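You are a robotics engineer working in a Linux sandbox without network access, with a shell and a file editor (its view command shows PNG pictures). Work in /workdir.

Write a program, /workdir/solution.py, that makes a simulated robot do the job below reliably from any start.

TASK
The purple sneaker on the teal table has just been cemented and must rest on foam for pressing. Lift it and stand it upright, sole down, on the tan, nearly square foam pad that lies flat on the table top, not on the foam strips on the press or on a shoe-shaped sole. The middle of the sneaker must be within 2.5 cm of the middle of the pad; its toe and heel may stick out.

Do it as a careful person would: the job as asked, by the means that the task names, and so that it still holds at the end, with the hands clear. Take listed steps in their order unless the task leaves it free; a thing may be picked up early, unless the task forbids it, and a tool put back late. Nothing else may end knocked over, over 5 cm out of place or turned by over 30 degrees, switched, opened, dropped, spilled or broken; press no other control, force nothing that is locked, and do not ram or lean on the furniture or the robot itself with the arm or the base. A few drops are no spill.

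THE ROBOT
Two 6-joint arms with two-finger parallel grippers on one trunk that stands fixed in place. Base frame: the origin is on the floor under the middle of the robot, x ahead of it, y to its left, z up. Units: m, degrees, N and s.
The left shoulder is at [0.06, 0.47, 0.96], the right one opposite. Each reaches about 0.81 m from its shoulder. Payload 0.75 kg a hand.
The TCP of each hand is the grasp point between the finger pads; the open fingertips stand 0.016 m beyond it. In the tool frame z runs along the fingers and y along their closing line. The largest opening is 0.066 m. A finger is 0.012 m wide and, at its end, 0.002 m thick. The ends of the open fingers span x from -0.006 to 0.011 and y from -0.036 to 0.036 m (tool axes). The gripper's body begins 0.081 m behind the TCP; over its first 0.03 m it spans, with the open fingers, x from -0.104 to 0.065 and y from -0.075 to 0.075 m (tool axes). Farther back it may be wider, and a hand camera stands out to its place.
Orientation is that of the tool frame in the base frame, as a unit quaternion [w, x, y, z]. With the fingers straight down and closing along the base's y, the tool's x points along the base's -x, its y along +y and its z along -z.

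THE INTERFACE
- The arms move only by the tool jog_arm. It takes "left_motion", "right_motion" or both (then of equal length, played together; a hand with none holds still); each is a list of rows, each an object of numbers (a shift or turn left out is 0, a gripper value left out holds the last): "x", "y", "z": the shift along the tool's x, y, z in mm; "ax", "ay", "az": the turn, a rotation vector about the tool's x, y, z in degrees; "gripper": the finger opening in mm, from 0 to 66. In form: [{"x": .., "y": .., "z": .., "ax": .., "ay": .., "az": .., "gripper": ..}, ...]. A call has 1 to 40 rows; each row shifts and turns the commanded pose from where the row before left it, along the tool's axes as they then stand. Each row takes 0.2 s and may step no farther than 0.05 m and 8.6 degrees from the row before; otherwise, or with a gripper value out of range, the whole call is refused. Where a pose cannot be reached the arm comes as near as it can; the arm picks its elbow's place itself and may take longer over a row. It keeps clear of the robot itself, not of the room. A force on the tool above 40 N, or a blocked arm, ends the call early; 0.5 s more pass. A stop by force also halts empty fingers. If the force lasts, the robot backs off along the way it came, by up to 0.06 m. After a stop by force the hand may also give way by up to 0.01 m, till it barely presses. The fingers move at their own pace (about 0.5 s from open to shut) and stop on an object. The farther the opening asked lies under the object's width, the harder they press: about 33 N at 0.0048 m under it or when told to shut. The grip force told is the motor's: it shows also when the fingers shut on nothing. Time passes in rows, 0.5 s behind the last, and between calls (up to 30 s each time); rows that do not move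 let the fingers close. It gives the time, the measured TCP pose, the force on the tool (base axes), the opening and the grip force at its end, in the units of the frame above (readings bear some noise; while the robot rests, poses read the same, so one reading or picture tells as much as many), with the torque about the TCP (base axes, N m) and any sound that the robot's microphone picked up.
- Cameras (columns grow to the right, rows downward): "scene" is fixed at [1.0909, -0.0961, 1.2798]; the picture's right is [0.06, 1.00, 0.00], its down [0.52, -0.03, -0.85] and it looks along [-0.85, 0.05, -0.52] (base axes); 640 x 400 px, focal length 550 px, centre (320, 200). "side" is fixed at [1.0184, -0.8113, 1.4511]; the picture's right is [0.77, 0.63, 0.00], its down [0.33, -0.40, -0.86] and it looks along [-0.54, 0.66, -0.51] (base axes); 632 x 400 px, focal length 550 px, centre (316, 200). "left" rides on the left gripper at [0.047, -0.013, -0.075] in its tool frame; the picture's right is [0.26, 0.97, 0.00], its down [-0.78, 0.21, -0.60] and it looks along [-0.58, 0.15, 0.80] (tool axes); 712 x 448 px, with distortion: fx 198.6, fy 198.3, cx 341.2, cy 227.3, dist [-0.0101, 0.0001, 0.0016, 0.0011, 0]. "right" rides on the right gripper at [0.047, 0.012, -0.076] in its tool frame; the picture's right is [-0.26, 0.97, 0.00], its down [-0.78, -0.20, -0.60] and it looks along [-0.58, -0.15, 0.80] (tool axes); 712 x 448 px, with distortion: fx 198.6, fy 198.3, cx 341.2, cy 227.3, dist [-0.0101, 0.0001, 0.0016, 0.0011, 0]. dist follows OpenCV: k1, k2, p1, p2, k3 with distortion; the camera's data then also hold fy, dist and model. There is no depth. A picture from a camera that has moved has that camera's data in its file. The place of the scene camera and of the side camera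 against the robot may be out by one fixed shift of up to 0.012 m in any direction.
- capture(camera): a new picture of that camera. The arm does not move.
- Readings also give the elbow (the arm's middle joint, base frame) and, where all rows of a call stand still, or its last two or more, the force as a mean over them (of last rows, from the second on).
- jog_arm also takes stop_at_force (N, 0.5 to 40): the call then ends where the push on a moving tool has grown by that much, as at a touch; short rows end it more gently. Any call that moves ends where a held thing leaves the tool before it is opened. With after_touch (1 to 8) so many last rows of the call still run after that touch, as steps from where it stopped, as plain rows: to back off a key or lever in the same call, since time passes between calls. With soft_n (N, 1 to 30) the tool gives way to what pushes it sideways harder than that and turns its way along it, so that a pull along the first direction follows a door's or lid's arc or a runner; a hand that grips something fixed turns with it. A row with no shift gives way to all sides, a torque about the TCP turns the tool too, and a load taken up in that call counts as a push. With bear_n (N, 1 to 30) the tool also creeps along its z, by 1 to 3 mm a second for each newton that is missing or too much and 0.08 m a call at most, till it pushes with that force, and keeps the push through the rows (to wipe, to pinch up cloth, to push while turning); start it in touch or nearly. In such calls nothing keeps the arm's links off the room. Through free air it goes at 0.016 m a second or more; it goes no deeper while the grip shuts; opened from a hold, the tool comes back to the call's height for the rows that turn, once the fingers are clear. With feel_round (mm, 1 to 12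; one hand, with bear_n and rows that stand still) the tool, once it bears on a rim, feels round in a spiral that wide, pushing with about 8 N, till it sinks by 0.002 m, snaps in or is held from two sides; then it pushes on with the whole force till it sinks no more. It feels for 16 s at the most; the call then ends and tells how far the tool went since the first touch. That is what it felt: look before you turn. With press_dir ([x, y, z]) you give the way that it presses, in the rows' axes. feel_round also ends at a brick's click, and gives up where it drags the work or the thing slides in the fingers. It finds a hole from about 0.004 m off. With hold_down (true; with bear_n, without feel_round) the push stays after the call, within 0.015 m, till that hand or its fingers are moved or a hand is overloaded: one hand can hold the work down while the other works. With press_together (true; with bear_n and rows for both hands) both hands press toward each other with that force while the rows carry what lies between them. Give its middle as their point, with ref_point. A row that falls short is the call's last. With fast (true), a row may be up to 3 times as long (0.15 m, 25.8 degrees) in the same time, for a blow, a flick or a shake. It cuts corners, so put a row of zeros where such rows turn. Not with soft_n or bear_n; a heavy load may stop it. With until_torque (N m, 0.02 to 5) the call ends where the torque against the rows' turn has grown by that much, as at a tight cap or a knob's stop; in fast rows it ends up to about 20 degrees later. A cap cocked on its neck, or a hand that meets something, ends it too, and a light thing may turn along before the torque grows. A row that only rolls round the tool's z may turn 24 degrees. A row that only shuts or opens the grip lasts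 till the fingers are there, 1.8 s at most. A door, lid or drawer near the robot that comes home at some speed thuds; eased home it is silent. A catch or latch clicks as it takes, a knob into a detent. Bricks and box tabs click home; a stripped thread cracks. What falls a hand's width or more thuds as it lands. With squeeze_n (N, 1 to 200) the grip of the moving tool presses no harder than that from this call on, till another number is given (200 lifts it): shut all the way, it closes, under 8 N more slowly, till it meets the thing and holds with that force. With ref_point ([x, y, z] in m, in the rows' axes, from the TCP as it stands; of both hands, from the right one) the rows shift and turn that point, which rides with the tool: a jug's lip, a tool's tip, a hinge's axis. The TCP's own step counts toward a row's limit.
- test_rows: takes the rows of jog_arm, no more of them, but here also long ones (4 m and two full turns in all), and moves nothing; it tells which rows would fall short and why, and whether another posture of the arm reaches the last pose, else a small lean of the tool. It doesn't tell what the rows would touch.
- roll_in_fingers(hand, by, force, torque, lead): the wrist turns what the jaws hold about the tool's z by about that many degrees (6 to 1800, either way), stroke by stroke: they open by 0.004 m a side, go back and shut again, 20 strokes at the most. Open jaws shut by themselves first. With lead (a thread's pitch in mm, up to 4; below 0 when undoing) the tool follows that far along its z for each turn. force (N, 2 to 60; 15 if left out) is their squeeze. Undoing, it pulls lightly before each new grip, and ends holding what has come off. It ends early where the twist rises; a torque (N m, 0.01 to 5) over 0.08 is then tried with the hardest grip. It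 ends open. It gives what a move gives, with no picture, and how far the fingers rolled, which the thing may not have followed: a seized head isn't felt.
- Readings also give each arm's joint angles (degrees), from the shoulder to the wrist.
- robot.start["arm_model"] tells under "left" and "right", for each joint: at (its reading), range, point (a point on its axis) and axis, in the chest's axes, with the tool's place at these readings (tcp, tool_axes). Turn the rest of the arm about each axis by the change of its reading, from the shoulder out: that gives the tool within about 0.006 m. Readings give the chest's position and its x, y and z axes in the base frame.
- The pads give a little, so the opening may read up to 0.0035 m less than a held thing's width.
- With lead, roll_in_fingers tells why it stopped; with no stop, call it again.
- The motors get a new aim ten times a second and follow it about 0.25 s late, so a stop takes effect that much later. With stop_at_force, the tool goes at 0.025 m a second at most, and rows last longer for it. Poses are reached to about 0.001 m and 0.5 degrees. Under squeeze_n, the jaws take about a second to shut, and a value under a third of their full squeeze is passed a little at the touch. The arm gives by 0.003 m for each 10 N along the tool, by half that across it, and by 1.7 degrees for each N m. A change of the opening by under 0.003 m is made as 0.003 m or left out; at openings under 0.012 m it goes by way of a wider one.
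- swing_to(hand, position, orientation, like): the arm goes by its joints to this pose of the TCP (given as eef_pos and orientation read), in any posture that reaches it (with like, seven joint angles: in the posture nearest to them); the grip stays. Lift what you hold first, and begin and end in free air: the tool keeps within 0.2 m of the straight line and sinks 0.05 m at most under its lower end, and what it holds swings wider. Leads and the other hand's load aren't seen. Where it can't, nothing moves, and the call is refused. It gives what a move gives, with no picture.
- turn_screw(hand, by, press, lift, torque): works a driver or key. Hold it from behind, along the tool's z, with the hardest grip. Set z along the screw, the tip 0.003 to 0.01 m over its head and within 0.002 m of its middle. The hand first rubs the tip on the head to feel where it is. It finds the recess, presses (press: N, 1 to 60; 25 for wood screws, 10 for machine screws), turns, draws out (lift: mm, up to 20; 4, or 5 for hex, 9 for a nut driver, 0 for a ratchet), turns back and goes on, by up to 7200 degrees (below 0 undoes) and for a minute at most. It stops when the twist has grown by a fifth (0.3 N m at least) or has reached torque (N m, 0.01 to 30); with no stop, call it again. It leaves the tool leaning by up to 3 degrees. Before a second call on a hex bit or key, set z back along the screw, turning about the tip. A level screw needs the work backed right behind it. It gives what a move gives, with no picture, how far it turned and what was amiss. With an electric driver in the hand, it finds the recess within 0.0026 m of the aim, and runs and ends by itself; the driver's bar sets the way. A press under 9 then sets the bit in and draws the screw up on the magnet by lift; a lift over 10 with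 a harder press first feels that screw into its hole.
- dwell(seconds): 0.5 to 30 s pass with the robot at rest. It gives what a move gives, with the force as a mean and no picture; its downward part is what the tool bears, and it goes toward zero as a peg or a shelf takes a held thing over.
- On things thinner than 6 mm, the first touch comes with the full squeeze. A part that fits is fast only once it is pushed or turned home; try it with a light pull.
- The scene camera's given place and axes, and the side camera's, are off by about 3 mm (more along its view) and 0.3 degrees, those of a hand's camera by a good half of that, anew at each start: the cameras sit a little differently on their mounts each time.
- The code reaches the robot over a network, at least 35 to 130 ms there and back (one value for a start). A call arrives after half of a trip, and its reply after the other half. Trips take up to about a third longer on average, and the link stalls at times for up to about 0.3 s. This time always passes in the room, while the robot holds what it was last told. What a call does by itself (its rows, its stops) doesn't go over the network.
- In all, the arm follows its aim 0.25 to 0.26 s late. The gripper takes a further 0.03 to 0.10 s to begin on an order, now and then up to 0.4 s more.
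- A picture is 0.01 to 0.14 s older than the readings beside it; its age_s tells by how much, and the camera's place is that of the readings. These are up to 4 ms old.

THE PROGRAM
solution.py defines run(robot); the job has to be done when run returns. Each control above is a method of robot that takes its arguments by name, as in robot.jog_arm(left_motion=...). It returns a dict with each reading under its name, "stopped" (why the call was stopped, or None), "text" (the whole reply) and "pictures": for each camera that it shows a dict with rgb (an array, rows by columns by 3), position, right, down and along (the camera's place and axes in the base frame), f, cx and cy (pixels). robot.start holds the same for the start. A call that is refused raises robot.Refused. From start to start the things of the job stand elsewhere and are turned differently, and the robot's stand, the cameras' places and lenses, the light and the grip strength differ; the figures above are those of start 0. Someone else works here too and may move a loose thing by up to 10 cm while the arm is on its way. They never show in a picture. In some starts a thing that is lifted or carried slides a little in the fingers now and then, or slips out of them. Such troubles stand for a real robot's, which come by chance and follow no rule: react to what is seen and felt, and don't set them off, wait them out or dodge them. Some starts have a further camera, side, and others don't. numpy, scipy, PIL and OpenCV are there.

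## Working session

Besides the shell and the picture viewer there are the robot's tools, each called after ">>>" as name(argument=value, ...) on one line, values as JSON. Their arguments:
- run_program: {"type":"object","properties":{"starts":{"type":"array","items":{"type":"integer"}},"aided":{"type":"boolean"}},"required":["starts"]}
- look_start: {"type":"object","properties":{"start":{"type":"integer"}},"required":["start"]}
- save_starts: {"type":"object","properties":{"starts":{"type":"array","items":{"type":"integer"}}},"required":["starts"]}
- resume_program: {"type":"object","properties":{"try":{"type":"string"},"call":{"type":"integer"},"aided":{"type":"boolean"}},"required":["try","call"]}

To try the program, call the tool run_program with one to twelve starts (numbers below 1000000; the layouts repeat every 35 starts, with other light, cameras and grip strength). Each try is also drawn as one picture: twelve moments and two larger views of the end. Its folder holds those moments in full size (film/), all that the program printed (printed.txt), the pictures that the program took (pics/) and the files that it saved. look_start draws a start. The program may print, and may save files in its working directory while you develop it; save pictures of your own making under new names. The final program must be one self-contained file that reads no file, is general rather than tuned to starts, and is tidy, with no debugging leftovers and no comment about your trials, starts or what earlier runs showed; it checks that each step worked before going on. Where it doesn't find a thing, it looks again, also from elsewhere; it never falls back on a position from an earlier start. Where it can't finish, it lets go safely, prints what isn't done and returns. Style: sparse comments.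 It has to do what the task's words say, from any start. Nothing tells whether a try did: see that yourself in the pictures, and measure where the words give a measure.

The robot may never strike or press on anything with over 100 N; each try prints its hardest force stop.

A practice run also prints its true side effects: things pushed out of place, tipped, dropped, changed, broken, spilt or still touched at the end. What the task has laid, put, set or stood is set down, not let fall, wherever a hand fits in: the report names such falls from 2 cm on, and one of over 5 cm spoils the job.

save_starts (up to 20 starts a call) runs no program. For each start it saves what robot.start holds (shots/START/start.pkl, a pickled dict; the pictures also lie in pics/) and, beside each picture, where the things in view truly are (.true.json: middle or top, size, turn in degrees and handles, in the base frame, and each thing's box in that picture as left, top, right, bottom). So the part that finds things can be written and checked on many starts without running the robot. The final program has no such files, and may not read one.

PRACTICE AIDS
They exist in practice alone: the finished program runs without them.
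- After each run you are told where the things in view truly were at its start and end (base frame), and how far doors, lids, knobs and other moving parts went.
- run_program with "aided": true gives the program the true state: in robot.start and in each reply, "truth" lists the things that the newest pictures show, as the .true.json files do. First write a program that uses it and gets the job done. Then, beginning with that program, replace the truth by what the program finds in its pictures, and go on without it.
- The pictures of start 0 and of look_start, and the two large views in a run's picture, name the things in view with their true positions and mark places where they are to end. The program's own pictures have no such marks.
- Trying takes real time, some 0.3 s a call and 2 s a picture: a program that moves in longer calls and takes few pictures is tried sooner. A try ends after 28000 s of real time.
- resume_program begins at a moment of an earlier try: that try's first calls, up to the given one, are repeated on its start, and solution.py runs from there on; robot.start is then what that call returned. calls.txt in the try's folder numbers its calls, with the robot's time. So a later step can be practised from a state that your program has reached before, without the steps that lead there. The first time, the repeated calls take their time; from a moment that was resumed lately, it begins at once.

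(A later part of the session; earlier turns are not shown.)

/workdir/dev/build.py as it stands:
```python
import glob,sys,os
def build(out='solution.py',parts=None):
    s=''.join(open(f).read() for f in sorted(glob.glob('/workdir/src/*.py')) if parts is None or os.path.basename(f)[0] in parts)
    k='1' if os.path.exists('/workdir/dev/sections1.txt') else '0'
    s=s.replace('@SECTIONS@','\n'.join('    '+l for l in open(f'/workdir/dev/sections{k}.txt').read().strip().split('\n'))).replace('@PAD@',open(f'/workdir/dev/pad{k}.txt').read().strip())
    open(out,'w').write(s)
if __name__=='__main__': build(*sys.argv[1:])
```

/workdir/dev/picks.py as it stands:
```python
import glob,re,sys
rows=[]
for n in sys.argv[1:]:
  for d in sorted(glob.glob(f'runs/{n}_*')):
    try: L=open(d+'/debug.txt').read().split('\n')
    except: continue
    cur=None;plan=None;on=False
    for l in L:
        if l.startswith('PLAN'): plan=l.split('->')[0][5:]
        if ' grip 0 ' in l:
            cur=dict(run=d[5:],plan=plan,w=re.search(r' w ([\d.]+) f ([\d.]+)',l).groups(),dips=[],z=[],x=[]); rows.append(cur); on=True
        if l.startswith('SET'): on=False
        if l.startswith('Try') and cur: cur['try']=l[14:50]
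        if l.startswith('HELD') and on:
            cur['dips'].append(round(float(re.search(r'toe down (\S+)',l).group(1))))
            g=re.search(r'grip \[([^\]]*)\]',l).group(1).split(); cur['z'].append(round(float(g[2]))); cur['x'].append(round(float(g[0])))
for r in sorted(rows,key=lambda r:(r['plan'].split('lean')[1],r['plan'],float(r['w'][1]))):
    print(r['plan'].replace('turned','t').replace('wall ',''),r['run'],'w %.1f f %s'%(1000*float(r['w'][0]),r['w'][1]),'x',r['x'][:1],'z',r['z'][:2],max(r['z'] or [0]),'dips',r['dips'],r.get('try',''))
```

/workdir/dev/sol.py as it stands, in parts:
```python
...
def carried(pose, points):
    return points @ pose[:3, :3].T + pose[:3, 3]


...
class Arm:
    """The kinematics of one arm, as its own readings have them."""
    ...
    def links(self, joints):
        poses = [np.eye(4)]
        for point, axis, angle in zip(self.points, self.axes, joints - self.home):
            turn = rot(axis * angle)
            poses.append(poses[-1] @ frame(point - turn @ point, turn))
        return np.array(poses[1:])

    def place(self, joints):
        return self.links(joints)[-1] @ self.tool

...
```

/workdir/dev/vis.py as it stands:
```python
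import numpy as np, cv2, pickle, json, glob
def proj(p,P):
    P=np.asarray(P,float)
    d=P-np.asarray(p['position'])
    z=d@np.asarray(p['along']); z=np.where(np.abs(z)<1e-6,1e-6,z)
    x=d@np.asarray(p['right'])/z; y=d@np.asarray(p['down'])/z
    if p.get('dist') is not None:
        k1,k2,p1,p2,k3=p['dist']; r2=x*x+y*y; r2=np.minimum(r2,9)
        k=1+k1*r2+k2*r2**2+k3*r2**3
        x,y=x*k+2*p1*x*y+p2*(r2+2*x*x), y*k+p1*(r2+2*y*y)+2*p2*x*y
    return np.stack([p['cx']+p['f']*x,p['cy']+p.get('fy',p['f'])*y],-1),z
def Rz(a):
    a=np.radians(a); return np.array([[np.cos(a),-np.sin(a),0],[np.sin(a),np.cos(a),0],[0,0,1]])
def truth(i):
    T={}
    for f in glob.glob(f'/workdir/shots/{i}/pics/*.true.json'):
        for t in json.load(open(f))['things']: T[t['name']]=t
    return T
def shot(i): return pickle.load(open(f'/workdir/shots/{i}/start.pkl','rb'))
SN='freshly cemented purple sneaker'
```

```bash
cd /workdir; export OMP_NUM_THREADS=1 OPENBLAS_NUM_THREADS=1; python3 - <<'E'
import cv2,numpy as np
r='runs/018_start0/pics/'
a=[cv2.resize(cv2.imread(r+f'{n}.png'),(640,400)) for n in ('025_scene','027_side','033_scene','035_side')]
cv2.imwrite('dev/t.png',np.vstack([np.hstack(a[:2]),np.hstack(a[2:])]))
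E
python3 dev/sum.py 018; python3 dev/picks.py 018
```

```text
runs/018_start0 looks 68 unseen 64 maxerr pad 10 sn 707 tilt 24 rise 47 stops 1 short 0 grip 32.4 | ["the held sneaker wasn't seen", "sneaker and pad weren't both f", "sneaker and pad weren't both f", "sneaker and pad weren't both f", "sneaker and pad weren't both f", "sneaker and pad weren't both f", "sneaker and pad weren't both f", "sneaker and pad weren't both f", "sneaker and pad weren't both f", "sneaker and pad weren't both f", "sneaker and pad weren't both f", "sneaker and pad weren't both f", "sneaker and pad weren't both f", "sneaker and pad weren't both f", "sneaker and pad weren't both f", "sneaker and pad weren't both f"] Not  d pad we
runs/018_start2 looks 34 unseen 0 maxerr pad 4 sn 6 tilt 24 rise 56 stops 13 short 1 grip 33.2 | ["the left hand didn't get to it", 'the sneaker has slid in the fi'] Done d, 4 mm 
runs/018_start6 looks 29 unseen 0 maxerr pad 6 sn 8 tilt 27 rise 47 stops 2 short 0 grip 33.4 | ['the sneaker has slid in the fi'] Done d, 5 mm 
runs/018_start17 looks 13 unseen 0 maxerr pad 4 sn 6 tilt 14 rise 45 stops 0 short 0 grip 32.6 | [] Done d, 0 mm 
runs/018_start31 looks 26 unseen 0 maxerr pad 7 sn 6 tilt 17 rise 48 stops 2 short 0 grip 20.5 | ['the sneaker has slid in the fi'] Done d, 6 mm 
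runs/018_start35 looks 68 unseen 64 maxerr pad 12 sn 714 tilt 24 rise 49 stops 0 short 0 grip 28.0 | ["the held sneaker wasn't seen", "sneaker and pad weren't both f", "sneaker and pad weren't both f", "sneaker and pad weren't both f", "sneaker and pad weren't both f", "sneaker and pad weren't both f", "sneaker and pad weren't both f", "sneaker and pad weren't both f", "sneaker and pad weren't both f", "sneaker and pad weren't both f", "sneaker and pad weren't both f", "sneaker and pad weren't both f", "sneaker and pad weren't both f", "sneaker and pad weren't both f", "sneaker and pad weren't both f", "sneaker and pad weren't both f"] Not  d pad we
right -0.033 t False lean 11  018_start2 w 3.8 f 33.0 x [-37] z [52, 53] 53 dips [0, 0, 2, 1] 
right -0.033 t False lean 11  018_start6 w 4.1 f 33.6 x [-38] z [49, 50] 50 dips [0, 1, 1] 
right 0.028 t False lean 11  018_start31 w 5.0 f 20.5 x [-40] z [52, 52] 52 dips [-2, -2, -1, 2] 
right 0.028 t False lean 11  018_start17 w 4.1 f 32.6 x [-43] z [48, 48] 48 dips [-1, -2, -1, -1, -1, 0, 0, 0] 
right 0.028 t False lean 11  018_start2 w 4.2 f 33.1 x [-36] z [53, 91] 91 dips [0, 0] the sneaker has slid in the fingers
right 0.028 t False lean 11  018_start6 w 4.3 f 33.4 x [-38] z [52, 76] 81 dips [-2, 8, 11] the sneaker has slid in the fingers
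right 0.028 t True lean 11  018_start35 w 3.8 f 28.0 x [-39] z [52, 52] 52 dips [-2, -4, -4, -4] sneaker and pad weren't both found
right 0.028 t True lean 20  018_start0 w 3.7 f 32.4 x [-43] z [50, 50] 50 dips [-2, -5, -4, -4] sneaker and pad weren't both found
left -0.033 t True lean 4  018_start31 w 4.6 f 21.6 x [-47] z [53, 53] 55 dips [0, 1, 0, 4, 4, 9, 9] 
left -0.033 t True lean 4  018_start2 w 4.2 f 33.1 x [-47] z [54, 53] 54 dips [0, 0, 1, 2, 3, 3, 4, 4] 
left 0.028 t True lean 4  018_start31 w 5.0 f 21.2 x [-46] z [53, 91] 91 dips [0, 0] the sneaker has slid in the fingers
left 0.028 t True lean 4  018_start2 w 4.4 f 33.2 x [-48] z [49] 49 dips [-3] the left hand didn't get to its plac
left 0.028 t True lean 4  018_start6 w 4.9 f 33.2 x [-44] z [52, 52] 54 dips [1, 5, 6, 6, 9, 9, 8, 8] 
```

View /workdir/dev/t.png

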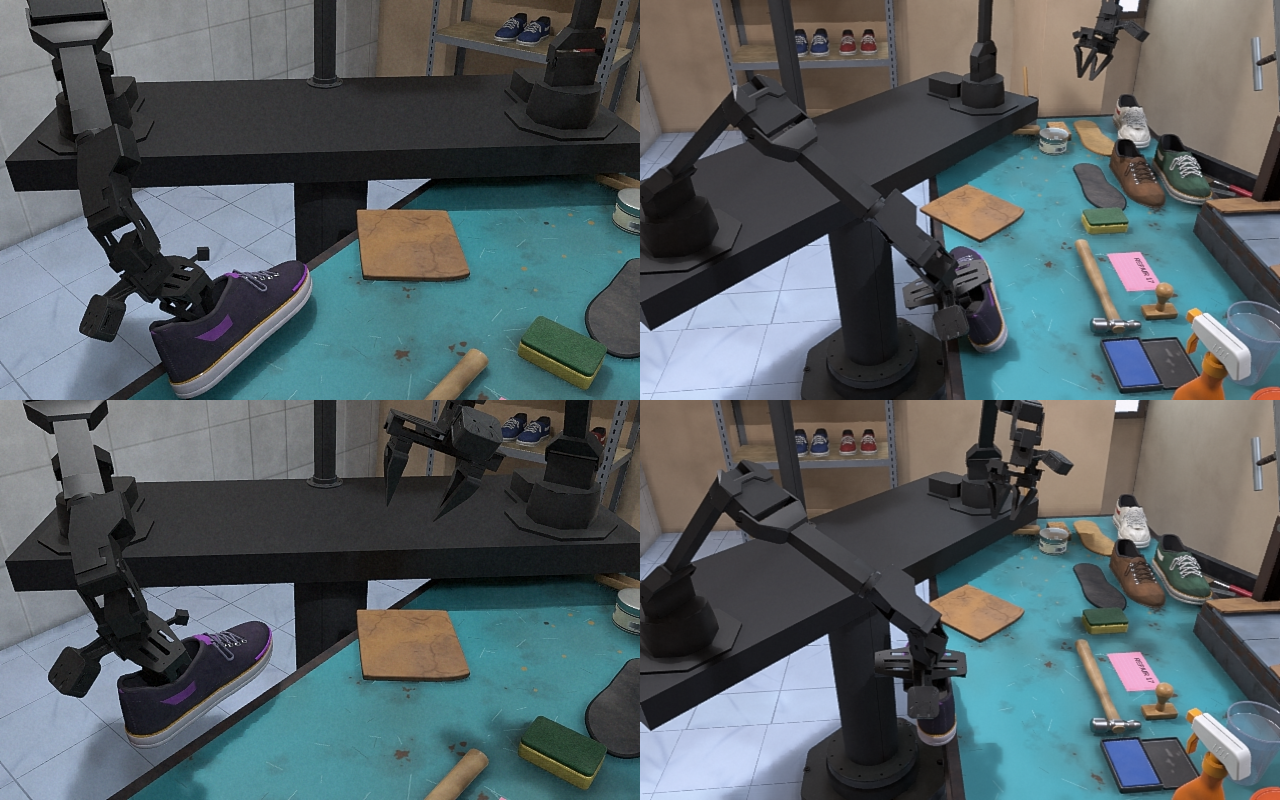

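```bash
cd /workdir; head -60 runs/018_start35/debug.txt | grep -v fuse | cut -c1-230; echo ======; grep -v fuse runs/018_start2/debug.txt | cut -c1-200 | sed -n 1,110p
```

```text
  t3.0 left rows 12   F [14.1, -6.4, 6.5] w 0.0661 f 0.0  
     swing to [ 330.  270. 1040.] err [-0.4  1.3  3.1] 1.0deg
  t5.4 right rows 9   F [12.5, 7.4, 3.5] w 0.0661 f 0.1  
     swing to [ 330. -270. 1040.] err [-0.7 -1.   0.6] 0.5deg
LOOK [True, True] | pad [301.2 119.2 709.5] yaw 86.4 tilt 0.3 ERR [-5.8  5.2 -0.5] 0.4 truetilt 0 | sneaker [ 513.7 -161.   709.2] yaw 135.1 tilt 0.1 ERR [-6.4  4.1 -0.8] 0.1 truetilt 0
PLAN right wall 0.028 turned True lean 11 -> [500. -80.] yaw 105 final False cost 0.2
  t13.1 left rows 9   F [-14.2, 9.0, -5.4] w 0.0661 f 0.1  
     swing to [ 420.  220. 1019.] err [ 2.9 -1.1 -2.4] 0.4deg
  t16.7 right rows 14   F [-13.2, -3.1, 0.4] w 0.0661 f 0.1  
     swing to [ 502. -260.  900.] err [ 0.4  2.3 -0.3] 0.1deg
LOOK [True, True] | pad [301.1 118.8 709.2] yaw 86.5 tilt 0.2 ERR [-5.9  4.8 -0.8] 0.5 truetilt 0 | sneaker [ 513.8 -161.7  709.1] yaw 135.1 tilt 0.1 ERR [-6.2  3.2 -0.9] 0.1 truetilt 0
  t20.8 right rows 6   F [-14.9, -6.2, 4.0] w 0.0661 f 0.0  
     slide to [ 511. -234.  830.] err [ 0.8 -1.9  0.1] 0.4deg
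LOOK [True, True] | pad [301.  118.6 707.5] yaw 86.5 tilt 0.3 ERR [-6.   4.6 -2.5] 0.5 truetilt 0 | sneaker [ 514.1 -162.   707.5] yaw 135.0 tilt 0.2 ERR [-5.9  2.8 -2.5] -0.0 truetilt 0
  t23.6 right rows 1  grip 52 F [-12.8, -5.3, 3.0] w 0.0519 f 0.0  
  t24.4 right rows 1   F [-13.9, -6.0, 4.0] w 0.0519 f 0.0  
     slide to [ 512. -233.  824.] err [-1.5 -0.3 -0.6] 0.3deg
  t25.2 right rows 1   F [-13.2, -5.8, 4.0] w 0.0519 f 0.0  
     slide to [ 511. -230.  816.] err [ 1.  -0.4  1.1] 0.1deg
  t28.3 right rows 5 {'stop_at_force': 15}  F [-13.6, -6.4, 6.2] w 0.0519 f 0.0  
     slide to [ 520. -207.  759.] err [ 0.2  0.  -1.5] 0.2deg
  t29.5 right rows 1  grip 0 F [-3.9, -1.6, 3.1] w 0.0038 f 28.0  
LOOK held [True, True] | pad [301.  118.6 707.5] yaw 86.5 tilt 0.3 ERR [-6.   4.6 -2.5] 0.5 truetilt 0 | sneaker [ 519.4 -144.2  722.8] yaw 139.6 tilt 22.9 ERR [-7.4  2.1 -5.1] -1.4 truetilt 24
HELD 3 right grip [-39.4  28.   51.7] toe down -2.5 roll -22.7 sag 6 low -2 w 0.0038 28.0 TRUE tilt 24 rise 14
  t32.0 right rows 3   F [17.5, 6.4, -12.5] w 0.0038 f 28.2  
     slide to [ 521. -205.  788.] err [-4.9 -3.1 -8.7] 1.4deg
  t34.5 right rows 9   F [3.2, 1.1, -11.1] w 0.0038 f 27.9  
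     slide to [ 464. -263.  786.] err [0.3 1.2 2.2] 0.4deg
  t36.8 left rows 8   F [-14.2, 13.8, -5.8] w 0.0661 f 0.1  
     swing to [ 420.   89. 1018.] err [-1.4 -0.2 -2.5] 1.0deg
  t37.8 right rows 2   F [0.6, -0.3, -11.6] w 0.0038 f 27.9  
     slide to [ 465. -261.  803.] err [-0.9 -1.3 -0.9] 0.4deg
LOOK held [True, False] | pad [301.1 118.  707.9] yaw 86.5 tilt 0.3 ERR [-5.9  4.1 -2.1] 0.5 truetilt 0 | sneaker [ 450.6 -212.8  753.8] yaw 138.1 tilt 4.4 ERR [-7.4 -1.1 -5.4] -0.9 truetilt 4
HELD 4 right grip [-39.4  28.   51.7] toe down -4.4 roll 0.2 sag 6 low 36 w 0.0038 27.9 TRUE tilt 4 rise 49
  t42.2 left rows 14   F [-21.3, 16.6, -13.3] w 0.0661 f 0.0  
     swing to [ 489.   89. 1083.] err [-9.   8.1 -6.8] 1.8deg
LOOK held [True, False] | pad [301.3 118.  708. ] yaw 86.4 tilt 0.3 ERR [-5.7  4.  -2. ] 0.4 truetilt 0 | sneaker [ 451.1 -213.1  754.6] yaw 138.2 tilt 4.4 ERR [-7.  -1.5 -4.6] -0.8 truetilt 4
HELD 5 right grip [-39.4  28.   51.7] toe down -4.4 roll 0.2 sag 6 low 37 w 0.0038 27.9 TRUE tilt 4 rise 49
  t47.2 left rows 17   F [16.9, -13.2, 8.4] w 0.0661 f 0.1  
     swing to [ 379.  157. 1077.] err [ 0.1 -0.3 -1.4] 0.8deg
LOOK held [True, False] | pad [301.2 118.  708.3] yaw 86.5 tilt 0.3 ERR [-5.8  4.  -1.7] 0.5 truetilt 0 | sneaker [ 450.7 -212.4  754.6] yaw 138.3 tilt 4.4 ERR [-7.4 -0.7 -4.5] -0.7 truetilt 4
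HELD 6 right grip [-39.4  28.   51.7] toe down -4.4 roll 0.2 sag 6 low 37 w 0.0038 28.0 TRUE tilt 4 rise 49
Trying again: the held sneaker wasn't seen
SET DOWN grip [-39.4  28.   51.7]
  t49.0 right rows 1   F [2.9, 0.2, 2.7] w 0.0038 f 28.7  
     slide to [ 464. -262.  795.] err [ 0.1 -0.4  2.6] 0.5deg
  t51.2 right rows 3 {'stop_at_force': 15}  F [0.8, 0.4, 4.2] w 0.0038 f 28.3  
     slide to [ 461. -259.  757.] err [0.4 0.5 0.3] 0.1deg
======
  t4.5 right rows 19   F [11.9, 6.7, 5.7] w 0.066 f 0.0  
     swing to [ 330. -270. 1040.] err [-0.1 -1.7  1.2] 1.1deg
  t6.7 left rows 8   F [2.5, -0.5, -6.9] w 0.066 f 0.1  
     swing to [ 330.  270. 1040.] err [-0.5  0.3  2.1] 0.5deg
LOOK [True, True] | pad [346.8 281.9 712.1] yaw -173.6 tilt 0.3 ERR [0.8 2.9 2.1] 0.4 truetilt 0 | sneaker [401.4 -18.3 712.7] yaw 90.1 tilt 0.3 ERR [1.5 1.5 2.7] 0.1 truetilt 0
PLAN left wall 0.028 turned True lean 4 -> [346.8 281.9] yaw 90 final True cost 2.6
  t13.7 right rows 5   F [-13.0, -2.9, -5.6] w 0.066 f 0.1  
     swing to [ 401. -318. 1022.] err [ 0.3 -0.4  0.1] 0.3deg
  t19.3 left rows 25   F [-9.5, 29.7, -3.3] w 0.066 f 0.0  
     swing to [323. -64. 906.] err [ 0.1  0.5 -8. ] 1.0deg
  t20.1 left rows 1   F [12.4, -35.8, 1.8] w 0.066 f 0.1  
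     slide to [323. -64. 906.] err [-0.7  0.5 -8.7] 0.7deg
  t21.0 left rows 1   F [-1.6, 1.6, -8.3] w 0.066 f 0.0  
     slide to [323. -64. 906.] err [0.5 0.3 3.5] 0.3deg
LOOK [True, True] | pad [347.6 281.3 712.4] yaw -173.6 tilt 0.4 ERR [1.5 2.3 2.4] 0.4 truetilt 0 | sneaker [402.6 -19.7 712.8] yaw 90.5 tilt 0.2 ERR [2.6 0.1 2.8] 0.5 truetilt 0
  t25.3 left rows 6   F [-7.5, 19.4, 3.0] w 0.066 f 0.0  
     slide to [349. -66. 835.] err [ 1.7 -3.   8.2] 1.2deg
  t26.1 left rows 1   F [-10.9, 27.9, 1.1] w 0.066 f 0.0  
     slide to [349. -66. 835.] err [-2.8  2.1 -3.7] 1.1deg
LOOK [True, True] | pad [347.2 280.8 712.2] yaw -173.6 tilt 0.3 ERR [1.2 1.8 2.2] 0.4 truetilt 0 | sneaker [402.5 -20.4 712.7] yaw 90.6 tilt 0.3 ERR [ 2.4 -0.6  2.7] 0.6 truetilt 0
  t29.5 left rows 1  grip 52 F [-1.9, 4.1, 2.8] w 0.052 f 0.0  
  t30.3 left rows 1   F [-8.1, 19.6, 2.5] w 0.052 f 0.0  
     slide to [351. -66. 830.] err [ 2.2 -2.6  4.3] 1.1deg
  t31.2 left rows 1   F [-3.7, 5.8, 4.4] w 0.052 f 0.0  
     slide to [355. -69. 827.] err [ 0.4 -2.2  3.8] 0.7deg
  t32.8 left rows 5 {'stop_at_force': 15}  F [6.7, -13.4, -1.4] w 0.052 f 0.0 stopped in row 2 (left hand): the force on the tool changed by as much as was asked; the commanded pose now lies on the ro
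     slide to [375. -66. 764.] err [-15.5  -3.1  49.5] 1.1deg
  t33.6 left rows 1   F [-11.9, 28.5, 4.0] w 0.052 f 0.0  
     slide to [362. -69. 806.] err [-2.2 -0.9  6.1] 0.2deg
  t36.3 left rows 4 {'stop_at_force': 22}  F [-14.9, 29.7, 4.5] w 0.052 f 0.0  
     slide to [375. -66. 764.] err [ 1.6 -1.3 -1.1] 0.3deg
  t37.8 left rows 1  grip 0 F [-4.6, 10.3, 3.0] w 0.0044 f 33.2  
LOOK held [True, True] | pad [347.4 280.9 712.4] yaw -173.6 tilt 0.3 ERR [1.3 1.9 2.4] 0.4 truetilt 0 | sneaker [416.2 -13.4 730. ] yaw 96.0 tilt 22.6 ERR [-0.2 -0.4  2.2] -0.0 truetilt 24
HELD 3 left grip [-47.7  28.   49. ] toe down -2.6 roll -22.5 sag 6 low -1 w 0.0044 33.2 TRUE tilt 24 rise 14
  t40.4 left rows 3   F [-0.3, 1.5, -12.2] w 0.0043 f 32.7  
     slide to [378. -67. 793.] err [ -2.6   4.8 -12.8] 1.9deg
  t41.5 left rows 10   F [2.9, -5.6, 0.1] w 0.0043 f 32.7 stopped in row 3 (left hand): the force on the tool passed its limit at 40 N (the readings are from after the stop); the commanded pose is now
     slide to [295. -68. 791.] err [78.2  5.5 -7.7] 22.9deg
  t44.0 left rows 9   F [4.1, -5.9, -9.0] w 0.0044 f 32.8  
     slide to [393. -61. 806.] err [-9.7 17.6 38.9] 5.7deg
  t45.5 left rows 4   F [2.3, -2.2, -10.0] w 0.0044 f 32.9  
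     slide to [393. -61. 806.] err [-8.3 10.4 44.7] 8.0deg
  t47.2 left rows 4   F [8.3, -14.1, -4.8] w 0.0044 f 33.2  
     slide to [393. -61. 806.] err [-8.8 14.4 54.3] 7.1deg
  t48.9 left rows 5   F [-1.4, 2.4, 0.6] w 0.0044 f 32.8  
     slide to [393. -61. 806.] err [-0.8  4.2 81.9] 12.0deg
Trying again: the left hand didn't get to its place
SET DOWN grip [-47.7  28.   49. ]
  t49.8 left rows 1   F [-0.4, -0.9, 2.4] w 0.0044 f 32.8  
     slide to [392. -57. 880.] err [-0.5  0.6  4.7] 0.4deg
  t52.2 left rows 9 {'stop_at_force': 15}  F [4.6, -8.3, 1.6] w 0.0044 f 33.1 stopped in row 4 (left hand): the force on the tool changed by as much as was asked; the commanded pose now lies on the ro
     slide to [397. -62. 759.] err [-7.5  8.1 78. ] 8.8deg
  t53.1 left rows 1   F [3.4, -7.3, -6.5] w 0.0044 f 33.0  
     slide to [391. -55. 829.] err [-0.9  1.7 -3.2] 0.5deg
  t55.1 left rows 5 {'stop_at_force': 22}  F [8.1, -11.6, -1.2] w 0.0044 f 33.1 stopped in row 2 (left hand): the force on the tool changed by as much as was asked; the commanded pose now lies on the 
     slide to [397. -62. 759.] err [-5.3  9.5 68.5] 8.7deg
  t56.0 left rows 1   F [-4.6, 8.3, 0.6] w 0.0044 f 33.3  
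     slide to [393. -54. 819.] err [ 1.9 -4.2 27.5] 2.9deg
  t59.3 left rows 7 {'stop_at_force': 28}  F [5.6, -8.4, -0.6] w 0.0044 f 32.6  
     slide to [397. -62. 759.] err [-8.  10.9 54.8] 7.3deg
  t60.5 left rows 2   F [-0.6, 1.7, -9.4] w 0.0043 f 32.4  
     slide to [390. -53. 806.] err [ 2.9 -3.9 41.5] 4.0deg
  t64.5 left rows 7 {'stop_at_force': 28}  F [-6.9, 9.0, 0.9] w 0.0043 f 32.2  
     slide to [397. -62. 759.] err [-5.4  9.5 67.6] 8.2deg
  t65.6 left rows 1   F [11.5, -18.2, -6.5] w 0.0043 f 32.0  
     slide to [392. -54. 818.] err [ 1.5 -0.1 24.3] 2.4deg
  t69.4 left rows 7 {'stop_at_force': 28}  F [-3.5, 5.0, 0.2] w 0.0043 f 33.0  
     slide to [397. -62. 759.] err [-7.7  7.8 63.5] 8.2deg
LOOK held [True, True] | pad [347.4 281.1 712.6] yaw -173.5 tilt 0.3 ERR [1.4 2.1 2.6] 0.5 truetilt 0 | sneaker [416.3 -11.9 768.8] yaw 96.4 tilt 8.7 ERR [ 0.6 -1.6  3.2] -1.6 truetilt 9
HELD 4 left grip [-46.3  28.   49.3] toe down 7.9 roll -3.5 sag -1 low 43 w 0.0043 33.0 TRUE tilt 9 rise 55
  t71.9 left rows 2   F [4.7, -6.5, -9.7] w 0.0043 f 33.0  
     slide to [390. -55. 814.] err [ 2.2 -3.2 30.4] 3.2deg
  t73.2 left rows 7 {'stop_at_force': 15}  F [-11.2, 16.0, -0.9] w 0.0043 f 33.0 stopped in row 1 (left hand): the force on the tool changed by as much as was asked; the commanded pose now lies on the
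     slide to [393. -62. 759.] err [-1.3  2.2 87.3] 10.8deg
  t74.2 left rows 1   F [-6.1, 8.7, 1.3] w 0.0043 f 32.7  
     slide to [392. -60. 839.] err [ 0.5 -0.7  6.4] 1.1deg
  t77.5 left rows 7 {'stop_at_force': 22}  F [8.7, -11.4, -2.2] w 0.0043 f 33.4  
     slide to [393. -62. 759.] err [-9.9 14.7 42.8] 5.3deg
  t78.6 left rows 2   F [1.0, -1.9, -7.8] w 0.0043 f 33.2  
     slide to [385. -50. 795.] err [ 4.5 -7.8 54.5] 5.5deg
  t82.5 left rows 7 {'stop_at_force': 28}  F [-7.0, 9.8, 0.6] w 0.0043 f 33.2  
     slide to [393. -62. 759.] err [-3.4  7.6 66.8] 8.3deg
  t83.6 left rows 2   F [0.9, 0.5, -10.7] w 0.0043 f 32.6  
     slide to [390. -55. 818.] err [ 2.4 -1.5 23.6] 2.5deg
  t86.7 left rows 6 {'stop_at_force': 28}  F [-0.8, 4.3, -9.3] w 0.0043 f 33.4  
     slide to [393. -62. 759.] err [-7.3  8.2 65.1] 7.9deg
LOOK held [True, True] | pad [347.5 281.3 712.9] yaw -173.5 tilt 0.3 ERR [1.5 2.3 2.9] 0.5 truetilt 0 | sneaker [412.7 -10.8 770.5] yaw 96.0 tilt 8.5 ERR [ 0.4 -1.3  3.9] -1.0 truetilt 9
HELD 5 left grip [-46.9  28.   49.6] toe down 7.9 roll -3.0 sag -0 low 45 w 0.0043 33.4 TRUE tilt 9 rise 56
  t88.8 left rows 1   F [-6.9, 12.6, -1.8] w 0.0043 f 32.9  
     slide to [387. -54. 817.] err [ 2.2 -2.5 26.8] 2.6deg
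  t89.9 left rows 6 {'stop_at_force': 15}  F [-1.7, 6.2, 0.9] w 0.0043 f 33.4  ['left hand out of reach, approached as far as the arm can: row 2 (row 2: joint 2 at its end (1 is at the shoulder); shor
     slide to [390. -61. 760.] err [-0.   2.5 93.9] 10.3deg
  t90.8 left rows 1   F [-2.8, 4.1, 0.4] w 0.0043 f 32.5  
     slide to [390. -59. 846.] err [-0.5 -0.4 10.7] 1.1deg
  t92.8 left rows 7 {'stop_at_force': 22}  F [7.1, -9.1, -4.0] w 0.0043 f 33.5 stopped in row 3 (left hand): the force on the tool changed by as much as was asked; the commanded pose now lies on the r
     slide to [390. -61. 760.] err [-6.4  9.8 46.6] 6.6deg
  t93.6 left rows 1   F [13.4, -20.3, -8.0] w 0.0043 f 33.2  
     slide to [385. -53. 798.] err [ 1.3 -2.  23.4] 2.5deg
  t96.5 left rows 5 {'stop_at_force': 28}  F [-7.8, 11.9, 0.2] w 0.0043 f 33.3  
     slide to [390. -61. 760.] err [-2.8  4.2 82.5] 9.1deg
  t97.3 left rows 1   F [-3.8, 7.0, -2.1] w 0.0043 f 33.4  
     slide to [387. -57. 834.] err [ 0.8 -0.5 12.3] 1.4deg
  t100.5 left rows 7 {'stop_at_force': 28}  F [6.5, -9.8, -0.9] w 0.0043 f 33.1  
     slide to [390. -61. 760.] err [-6.9  9.2 53.3] 6.5deg
  t101.7 left rows 2   F [5.7, -8.8, -8.6] w 0.0043 f 33.4  
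     slide to [384. -53. 805.] err [ 3.5 -4.4 41.8] 4.0deg
  t105.3 left rows 7 {'stop_at_force': 28}  F [-6.6, 9.2, -0.6] w 0.0043 f 32.6  
     slide to [390. -61. 760.] err [-4.6  6.3 66.2] 7.7deg
LOOK held [True, True] | pad [347.6 281.5 713. ] yaw -173.4 tilt 0.4 ERR [1.6 2.5 3. ] 0.6 truetilt 0 | sneaker [411.9 -18.6 767.2] yaw 95.9 tilt 16.0 ERR [ 0.6 -0.6  4.3] -1.1 truetilt 16
HELD 6 left grip [-47.9  28.   48.7] toe down 15.8 roll -2.2 sag 20 low 25 w 0.0043 32.6 TRUE tilt 16 rise 51
```

```bash
cd /workdir; tail -25 solution.py; sed -n 20,40p runs/018_start2/calls.txt | cut -c1-260; python3 - <<'E'
import pickle,numpy as np,sys
sys.path.insert(0,'dev')
np.set_printoptions(precision=2,suppress=True,linewidth=200)
st,L=pickle.load(open('runs/018_start2/log.pkl','rb'))
print(st['arm_model']['left']['range'], st['arm_model']['left']['at'])
for k,(vs,held,T) in enumerate(L[:12]):
    print(k,[(c,j) for c,p,j in vs if j is not None])
E
ls runs/018_start2/film
```

```text
    return r
Job.look = look
Job.set_down = set_down
_run = run
def run(robot):
    import sys, io
    out, sys.stdout = sys.stdout, io.StringIO()
    try: _run(_Spy(robot))
    finally:
        text, sys.stdout = sys.stdout.getvalue(), out
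        open('debug.txt', 'w').write(text)
        print('\n'.join(l for l in text.split('\n') if l.startswith(('PLAN', 'Try', 'Done', 'Not', 'TRIAL'))))
        _pk.dump(({k: v for k, v in robot.start.items() if k != 'truth'}, _LOG), open('log.pkl', 'wb'))
_entry = entry
_first = [True]
def entry(arm, place, pinch):
    if not _first[0]: return _entry(arm, place, pinch)
    roll = 24 if place[1, 3] > -0.2 else 16
    grip = frame(pinch[:3, 3], rot((-roll * np.sign(pinch[1, 3]), 0, 0)) @ pinch[:3, :3])
    return grip, strain(arm, place[None] @ grip)[0] + (50 if pinch[1, 3] < 0 else 0)
_pick = Job.pick
def pick(self, *a):
    _first[0] = False
    return _pick(self, *a)
Job.pick = pick
20 26.7 s capture
21 29.5 s jog_arm
22 30.3 s jog_arm
23 31.2 s jog_arm
24 32.8 s jog_arm
25 33.6 s jog_arm
26 36.3 s jog_arm
27 37.8 s jog_arm
28 37.9 s capture
29 38.1 s capture
30 38.2 s capture
31 40.4 s jog_arm
32 41.5 s jog_arm
33 44.0 s jog_arm
34 45.5 s jog_arm
35 47.2 s jog_arm
36 48.9 s jog_arm
37 49.8 s jog_arm
38 52.2 s jog_arm
39 53.1 s jog_arm
40 55.1 s jog_arm
[[-175.0, 175.0], [-104.0, 70.0], [0.0, 0.0], [2.0, 178.0], [-175.0, 175.0], [-105.0, 126.0], [-175.0, 175.0]] [7.1, -1.77, 0.0, 112.15, 0.01, 70.14, 6.98]
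0 [('right', array([ 25.1, -11.2, 108.5,  19.8,  74.3,  20.9])), ('left', array([ 26.3, -11. , 107.8,  18.1,  74.6,  22.7]))]
1 [('right', array([ 13.8,  -1.1, 100.8,  18.7,  76.6,  12.2])), ('left', array([ 71. ,  51.5,  39.1, -20.3,  82.8, -19.3]))]
2 [('right', array([ 13.8,  -1.1, 100.8,  18.7,  76.6,  12.2])), ('left', array([ 68.3,  59. ,  39.6, -20. ,  76.1, -19.6]))]
3 [('right', array([ 13.8,  -1.1, 100.8,  18.7,  76.6,  12.2]))]
4 [('right', array([ 13.8,  -1.1, 100.8,  18.7,  76.6,  12.2]))]
5 [('right', array([ 13.8,  -1.1, 100.8,  18.7,  76.6,  12.2]))]
6 [('right', array([ 13.8,  -1.1, 100.8,  18.7,  76.6,  12.2]))]
7 [('right', array([ 27.4, -12.1, 109.2,  16.9,  73.4,  26.3])), ('left', array([ 26.1, -10.8, 107.6,  18.7,  74.6,  20.1]))]
8 [('right', array([ 46. ,  33. ,  70.7,   9.3,  72.8, -49.5])), ('left', array([14. ,  2. , 97.3, 19.3, 77.3,  8. ]))]
9 [('right', array([ 47.2,  38.3,  77.1,  10.4,  61.8, -50.4])), ('left', array([14. ,  2. , 97.2, 19.3, 77.3,  8. ]))]
10 [('left', array([14. ,  2. , 97.2, 19.3, 77.3,  8.1]))]
11 [('left', array([14. ,  2. , 97.2, 19.3, 77.3,  8.1]))]
00_0s.png
01_26s.png
02_61s.png
03_93s.png
04_129s.png
05_152s.png
06_188s.png
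07_213s.png
08_248s.png
09_258s.png
10_269s.png
11_289s.png
```

View /workdir/runs/018_start2/film.png

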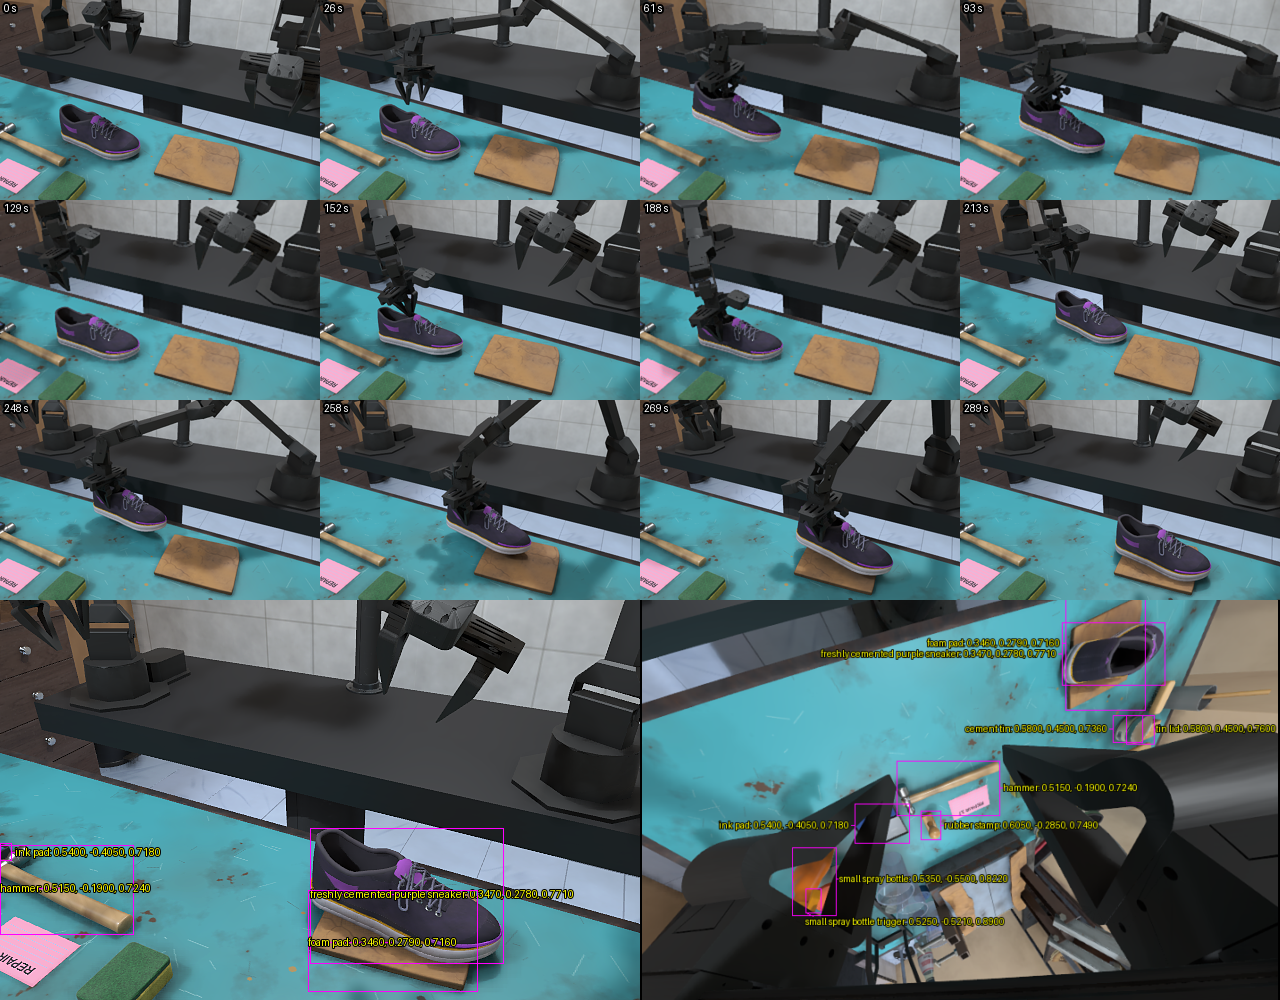

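```bash
cd /workdir; export OMP_NUM_THREADS=1 OPENBLAS_NUM_THREADS=1; python3 - <<'E'
import pickle,numpy as np,sys
sys.path.insert(0,'dev')
import build; build.build('dev/sol.py','abcdef')
from sol import *
np.set_printoptions(precision=3,suppress=True,linewidth=200)
st,L=pickle.load(open('runs/018_start2/log.pkl','rb'))
a=Arm(st,'left'); print(a.span,a.shoulder,a.wrist,a.limits,a.points)
for e in (2,8,12,16,20,25,30,35,39,42,45,50,55,60,70):
    j=np.array([70,55,e,0,80,0.]); t=a.place(j); w=carried(t,a.wrist)
    s=carried(a.links(j)[0],a.shoulder)
    print(e,round(np.linalg.norm(w-a.shoulder)/a.span,4),round(np.linalg.norm(w-s)/a.span,4))
E
cat dev/t_plan.py; grep -l "passed its limit" runs/01[3-6]*/debug.txt; grep -h -B3 -A3 "passed its limit" runs/01[3-6]*/debug.txt | cut -c1-170 | grep -v fuse
```

```text
0.6058154484956535 [0.06 0.47 0.96] [-0.   0.  -0.2] [[-175.  175.]
 [-104.   70.]
 [   2.  178.]
 [-175.  175.]
 [-105.  126.]
 [-175.  175.]] [[0.06  0.47  0.912]
 [0.06  0.47  0.96 ]
 [0.11  0.464 1.262]
 [0.296 0.441 1.192]
 [0.389 0.429 1.157]
 [0.388 0.429 1.052]]
2 0.9968 0.9968
8 0.9996 0.9996
12 1.0 1.0
16 0.9991 0.9991
20 0.9971 0.9971
25 0.9928 0.9928
30 0.9866 0.9866
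35 0.9785 0.9785
39 0.9708 0.9708
42 0.9641 0.9641
45 0.9569 0.9569
50 0.9433 0.9433
55 0.9279 0.9279
60 0.9108 0.9108
70 0.8713 0.8713
import sys,time,copy; sys.path.insert(0,'dev')
import build; build.build('dev/sol.py','abcdef')
from vis import shot,truth,SN
from sol import *
np.set_printoptions(precision=3,suppress=True,linewidth=200)
ims=[]; rng=np.random.default_rng(0); N=int(sys.argv[1]); tot=np.zeros(5,int)
def full(W,P,draw=None):
    o=''; rolls=[]; over=0
    for leg in range(4):
        E=[entry(W.arms[n],W.pose(SNEAKER),g) for n,g,c in P]
        r=plan(W,[(n,g,c+e[1]) for (n,g,c),e in zip(P,E)])
        if r is None: return o+' NONE',None,0
        h,g,c=P[r[0]]; roll=round(apart(g,E[r[0]][0])[1]); rolls.append(roll)
        ov=0 if r[2] or rocking(r[1][None],W.pose(PAD))[0]==1.5 else overlap(r[1][None],W.pose(PAD),0.005)[0]; over=max(over,ov)
        o+=f' | {h} wall {g[1,3]} t {g[1,1]<0:d} lean {180-tilt_of(g):.0f} roll {roll} -> {r[1][:2,3]} yaw {yaw_of(r[1]):.0f}'+(f' OVER {ov:.2f}' if ov else ' BORNE' if not r[2] and rocking(r[1][None],W.pose(PAD))[0]==1.5 else '')
        if draw: draw(SNEAKER,r[1],(0,255,0) if r[2] else (255,255,0))
        if r[2]: return o,rolls,over
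        W.expect_lying(SNEAKER,r[1])
    return o+' ENDLESS',None,0
for i in range(35):
    st=shot(i); arms={h:Arm(st,h) for h in HANDS}; pics=st['pictures']
    W=World(arms,pics)
    views=[View(c,p,np.array(st[c+'_joint angles'])[arms[c].used] if c in HANDS else None) for c,p in pics.items()]
    W.observe(views); P=list(pinches()); s0,p0=W.pose(SNEAKER),W.pose(PAD); o=f'{i:2d} {s0[:2,3]} -> {p0[:2,3]}'
    im=cv2.cvtColor(cv2.resize((W.free*160).astype(np.uint8),None,fx=2,fy=2),cv2.COLOR_GRAY2BGR)
    def draw(sh,p,c): cv2.polylines(im,[np.round(((sh.footprint@p[:2,:2].T+p[:2,3]-GRID[0,0])/CELL*2+.5)[:,::-1]).astype(np.int32)],True,c,1)
    draw(PAD,p0,(0,200,255)); draw(SNEAKER,s0,(255,0,255)); crowd=crowding(W)
    for sh,p in ((SNEAKER,s0),(PAD,p0)):
        cv2.fillPoly(W.free,[np.round((sh.footprint*1.15@p[:2,:2].T+p[:2,3]-GRID[0,0])[:,::-1]/CELL).astype(np.int32)],1)
    print(o+full(W,P,draw)[0]); cv2.putText(im,str(i),(2,14),0,.5,(255,255,255)); ims.append(im)
    for k in range(N):
        a=rng.uniform(0,6.283); d=0.1*np.array([np.cos(a),np.sin(a)])*rng.uniform(.6,1); turn=rng.uniform(-30,30)
        s,p=s0,p0
        if k%4: s=flat(*(s0[:2,3]+d),W.table,yaw_of(s0)+turn)
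        else: p=flat(*(p0[:2,3]+d),W.table,yaw_of(p0)+turn)
        if crowd(s[None])[0]>crowd(s0[None])[0]+2.5 or s[0,3]<0.22 or p[0,3]<0.24: continue
        W.expect_lying(PAD,p); W.expect_lying(SNEAKER,s); o,rolls,over=full(W,P)
        tot+=[1,rolls is None,bool(rolls and max(rolls)),bool(rolls and len(rolls)>2),over>0]
        if rolls is None or max(rolls) or len(rolls)>2 or over: print('     ',s[:2,3],round(yaw_of(s)),p[:2,3],o)
print('total, none, rolled, three legs, over',tot)
cv2.imwrite('dev/t.png',np.vstack([np.hstack(ims[k:k+5]) for k in range(0,35,5)]))
runs/015_start52/debug.txt
     slide to [ 321. -352.  756.] err [-3.7  0.9  5.3] 1.0deg
  t108.3 right rows 1   F [-16.1, -2.0, 15.6] w 0.007 f 23.9  
     slide to [ 318. -352.  759.] err [0.8 0.4 2.1] 0.4deg
  t109.4 right rows 1 {'stop_at_force': 22}  F [-1.9, 0.5, 0.4] w 0.007 f 22.5 stopped in row 1 (right hand): the force on the tool passed its limit at 40 N (the readings
     slide to [ 321. -352.  756.] err [-1.4  0.8  5.2] 0.4deg
```

```bash
cd /workdir; for s in 2 6 31; do echo "== $s"; grep -v fuse runs/018_start$s/debug.txt | grep -B12 -A14 "has slid" | cut -c1-210 | grep -v "^LOOK held"; done
```

```text
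== 2
  t142.9 right rows 1 {'stop_at_force': 22}  F [-11.0, -14.3, 6.8] w 0.0398 f 0.0  
     slide to [385. -56. 764.] err [ 0.4 -0.1  2.6] 0.2deg
  t143.9 right rows 1  grip 0 F [-7.6, -9.9, 2.9] w 0.0042 f 33.1  
HELD 10 right grip [-35.9  28.   53.4] toe down -0.5 roll -1.9 sag -0 low -0 w 0.0042 33.1 TRUE tilt 2 rise 2
  t146.9 right rows 4   F [3.4, 2.9, -11.2] w 0.0062 f 32.8  
     slide to [386. -53. 809.] err [-3.3 -2.7 -6.2] 1.2deg
  t147.8 right rows 1   F [1.2, 1.4, -9.1] w 0.0054 f 32.6  
     slide to [386. -53. 809.] err [-0.1 -1.5 -2.2] 0.5deg
HELD 11 right grip [-33.4  28.   90.9] toe down 0.2 roll -4.2 sag 0 low 4 w 0.0054 32.6 TRUE tilt 6 rise 6
PLAN right wall 0.028 turned False lean 11 -> [300.  20.] yaw 84 final False cost 0.0
Trying again: the sneaker has slid in the fingers
SET DOWN grip [-33.4  28.   90.9]
  t150.2 right rows 1   F [14.1, 15.1, -1.2] w 0.0046 f 33.4  
     slide to [386. -54. 804.] err [ 1.8 -0.2  2.8] 0.9deg
  t151.9 right rows 1 {'stop_at_force': 15}  F [11.3, 10.9, 0.8] w 0.0046 f 33.0 stopped in row 1 (right hand): the force on the tool changed by as much as was asked; the commanded pose now lies on the row's li
     slide to [385. -54. 800.] err [2.2 0.3 6.1] 0.9deg
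HELD 12 right grip [-33.4  28.   91.9] toe down -1.2 roll -5.6 sag 2 low -0 w 0.0046 33.0 TRUE tilt 7 rise 5
  t154.5 right rows 1  grip 40 F [8.4, 8.7, 0.7] w 0.0404 f 0.1  
  t156.7 right rows 8   F [-1.3, 0.7, -9.6] w 0.0404 f 0.2  
     slide to [395. -73. 910.] err [-0.  -0.5  0.3] 0.5deg
  t157.8 right rows 1  grip 66 F [-1.8, -0.7, -8.5] w 0.066 f 0.0  
  t162.4 right rows 20   F [12.2, 6.9, 3.1] w 0.066 f 0.1  
     swing to [ 330. -270. 1040.] err [-2.2 -1.3  2. ] 0.8deg
  t164.2 left rows 6   F [13.3, -6.2, 5.8] w 0.066 f 0.1  
== 6
     slide to [ 261. -171.  793.] err [0.1 2.3 0. ] 0.7deg
  t51.3 left rows 14   F [11.1, -9.2, 2.5] w 0.0659 f 0.1  
     swing to [ 300.  176. 1022.] err [ 2.1  0.7 -1.9] 1.0deg
  t52.4 right rows 2   F [0.1, 0.4, -13.4] w 0.007 f 2.7  
     slide to [ 262. -167.  808.] err [-0.4 -0.8 -0.2] 0.2deg
HELD 6 right grip [-36.2  28.   75.7] toe down 8.5 roll -1.8 sag 16 low 4 w 0.007 2.7 TRUE tilt 8 rise 11
PLAN right wall 0.028 turned False lean 11 -> [300.  20.] yaw 95 final False cost 0.0
  t55.3 right rows 3   F [0.5, 0.0, -13.5] w 0.0062 f 32.7  
     slide to [ 262. -151.  834.] err [-1.3 -0.4 -0.5] 0.6deg
HELD 7 right grip [-35.  28.  81.] toe down 11.1 roll -2.6 sag 22 low 17 w 0.0062 32.7 TRUE tilt 11 rise 34
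Trying again: the sneaker has slid in the fingers
SET DOWN grip [-35.  28.  81.]
  t57.5 right rows 1   F [0.0, 1.5, 4.2] w 0.0062 f 33.1  
     slide to [ 260. -151.  827.] err [-2.1 -0.3  0.9] 0.6deg
  t58.7 right rows 1 {'stop_at_force': 15}  F [-8.5, -9.3, 2.7] w 0.0062 f 32.8  
     slide to [ 260. -151.  816.] err [3.1 0.8 1. ] 0.4deg
  t59.5 right rows 1   F [0.8, 1.9, 3.0] w 0.0065 f 33.6  
     slide to [ 263. -155.  811.] err [ 0.2 -0.5 -0.4] 0.7deg
  t61.6 right rows 2 {'stop_at_force': 15}  F [-1.1, -1.1, -0.1] w 0.0062 f 32.7 stopped in row 2 (right hand): the force on the tool changed by as much as was asked; the commanded pose now lies on the row's li
     slide to [ 261. -168.  790.] err [3.  2.7 6.4] 0.8deg
  t62.5 right rows 1   F [7.9, 2.9, 15.0] w 0.0062 f 32.6  
     slide to [ 262. -167.  794.] err [1.6 1.4 2.5] 0.3deg
  t63.4 right rows 1 {'stop_at_force': 22}  F [4.1, -1.8, 22.5] w 0.0062 f 33.2  
     slide to [ 261. -168.  790.] err [2.7 2.2 6. ] 0.9deg
== 31
  t86.7 left rows 1   F [2.6, -3.2, 6.6] w 0.04 f 0.0  
     slide to [306.   8. 824.] err [ 1.5 -1.6  3.3] 0.4deg
  t89.8 left rows 5 {'stop_at_force': 15}  F [3.9, -4.1, 5.1] w 0.04 f 0.1  
     slide to [303.   7. 764.] err [-0.1  0.2  1.2] 0.6deg
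  t90.9 left rows 1  grip 0 F [3.0, -5.4, 5.9] w 0.005 f 21.2  
HELD 11 left grip [-45.9  28.   52.8] toe down -0.4 roll 0.8 sag 0 low -2 w 0.005 21.2 TRUE tilt 1 rise 0
  t93.6 left rows 4   F [-2.1, 3.0, -2.8] w 0.0056 f 20.8  
     slide to [302.   7. 809.] err [-0.3  0.4 -3.4] 1.3deg
HELD 12 left grip [-43.1  28.   90.6] toe down 0.4 roll -0.9 sag 1 low 3 w 0.0056 20.8 TRUE tilt 3 rise 3
PLAN left wall 0.028 turned True lean 4 -> [329.4 302.6] yaw 100 final True cost 0.0
Trying again: the sneaker has slid in the fingers
SET DOWN grip [-43.1  28.   90.6]
  t95.9 left rows 1   F [11.0, -21.1, -0.5] w 0.0051 f 21.9  
     slide to [302.   7. 803.] err [-0.6 -0.6  2.2] 0.4deg
  t97.8 left rows 1 {'stop_at_force': 15}  F [-4.3, 6.1, 0.0] w 0.0053 f 20.6 stopped in row 1 (left hand): the force on the tool changed by as much as was asked; the commanded pose now lies on the row's line, 
     slide to [302.   7. 800.] err [ 2.5 -0.3  5.1] 0.9deg
HELD 13 left grip [-42.9  28.   90.9] toe down -0.1 roll -0.5 sag 1 low 1 w 0.0053 20.6 TRUE tilt 3 rise 3
  t100.0 left rows 1  grip 40 F [-0.5, 1.0, -0.5] w 0.0402 f 0.1  
  t102.2 left rows 8   F [-2.4, 2.0, -9.1] w 0.0402 f 0.0  
     slide to [312.  10. 912.] err [-0.4  0.6 -1. ] 0.6deg
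  t103.2 left rows 1  grip 66 F [-4.0, 3.4, -9.0] w 0.0659 f 0.1  
  t107.9 left rows 20   F [12.2, -5.3, 5.1] w 0.0659 f 0.1  
     swing to [ 330.  270. 1040.] err [-1.4  1.6 -0. ] 1.4deg
LOOK [True, True] | pad [329.1 302.3 712.3] yaw 93.6 tilt 1.0 ERR [2.1 1.4 2.3] -0.4 truetilt 0 | sneaker [323.   53.4 711.7] yaw 99.7 tilt 0.2 ERR [2.  1.2 1.7] -0.3 truetilt 0
```

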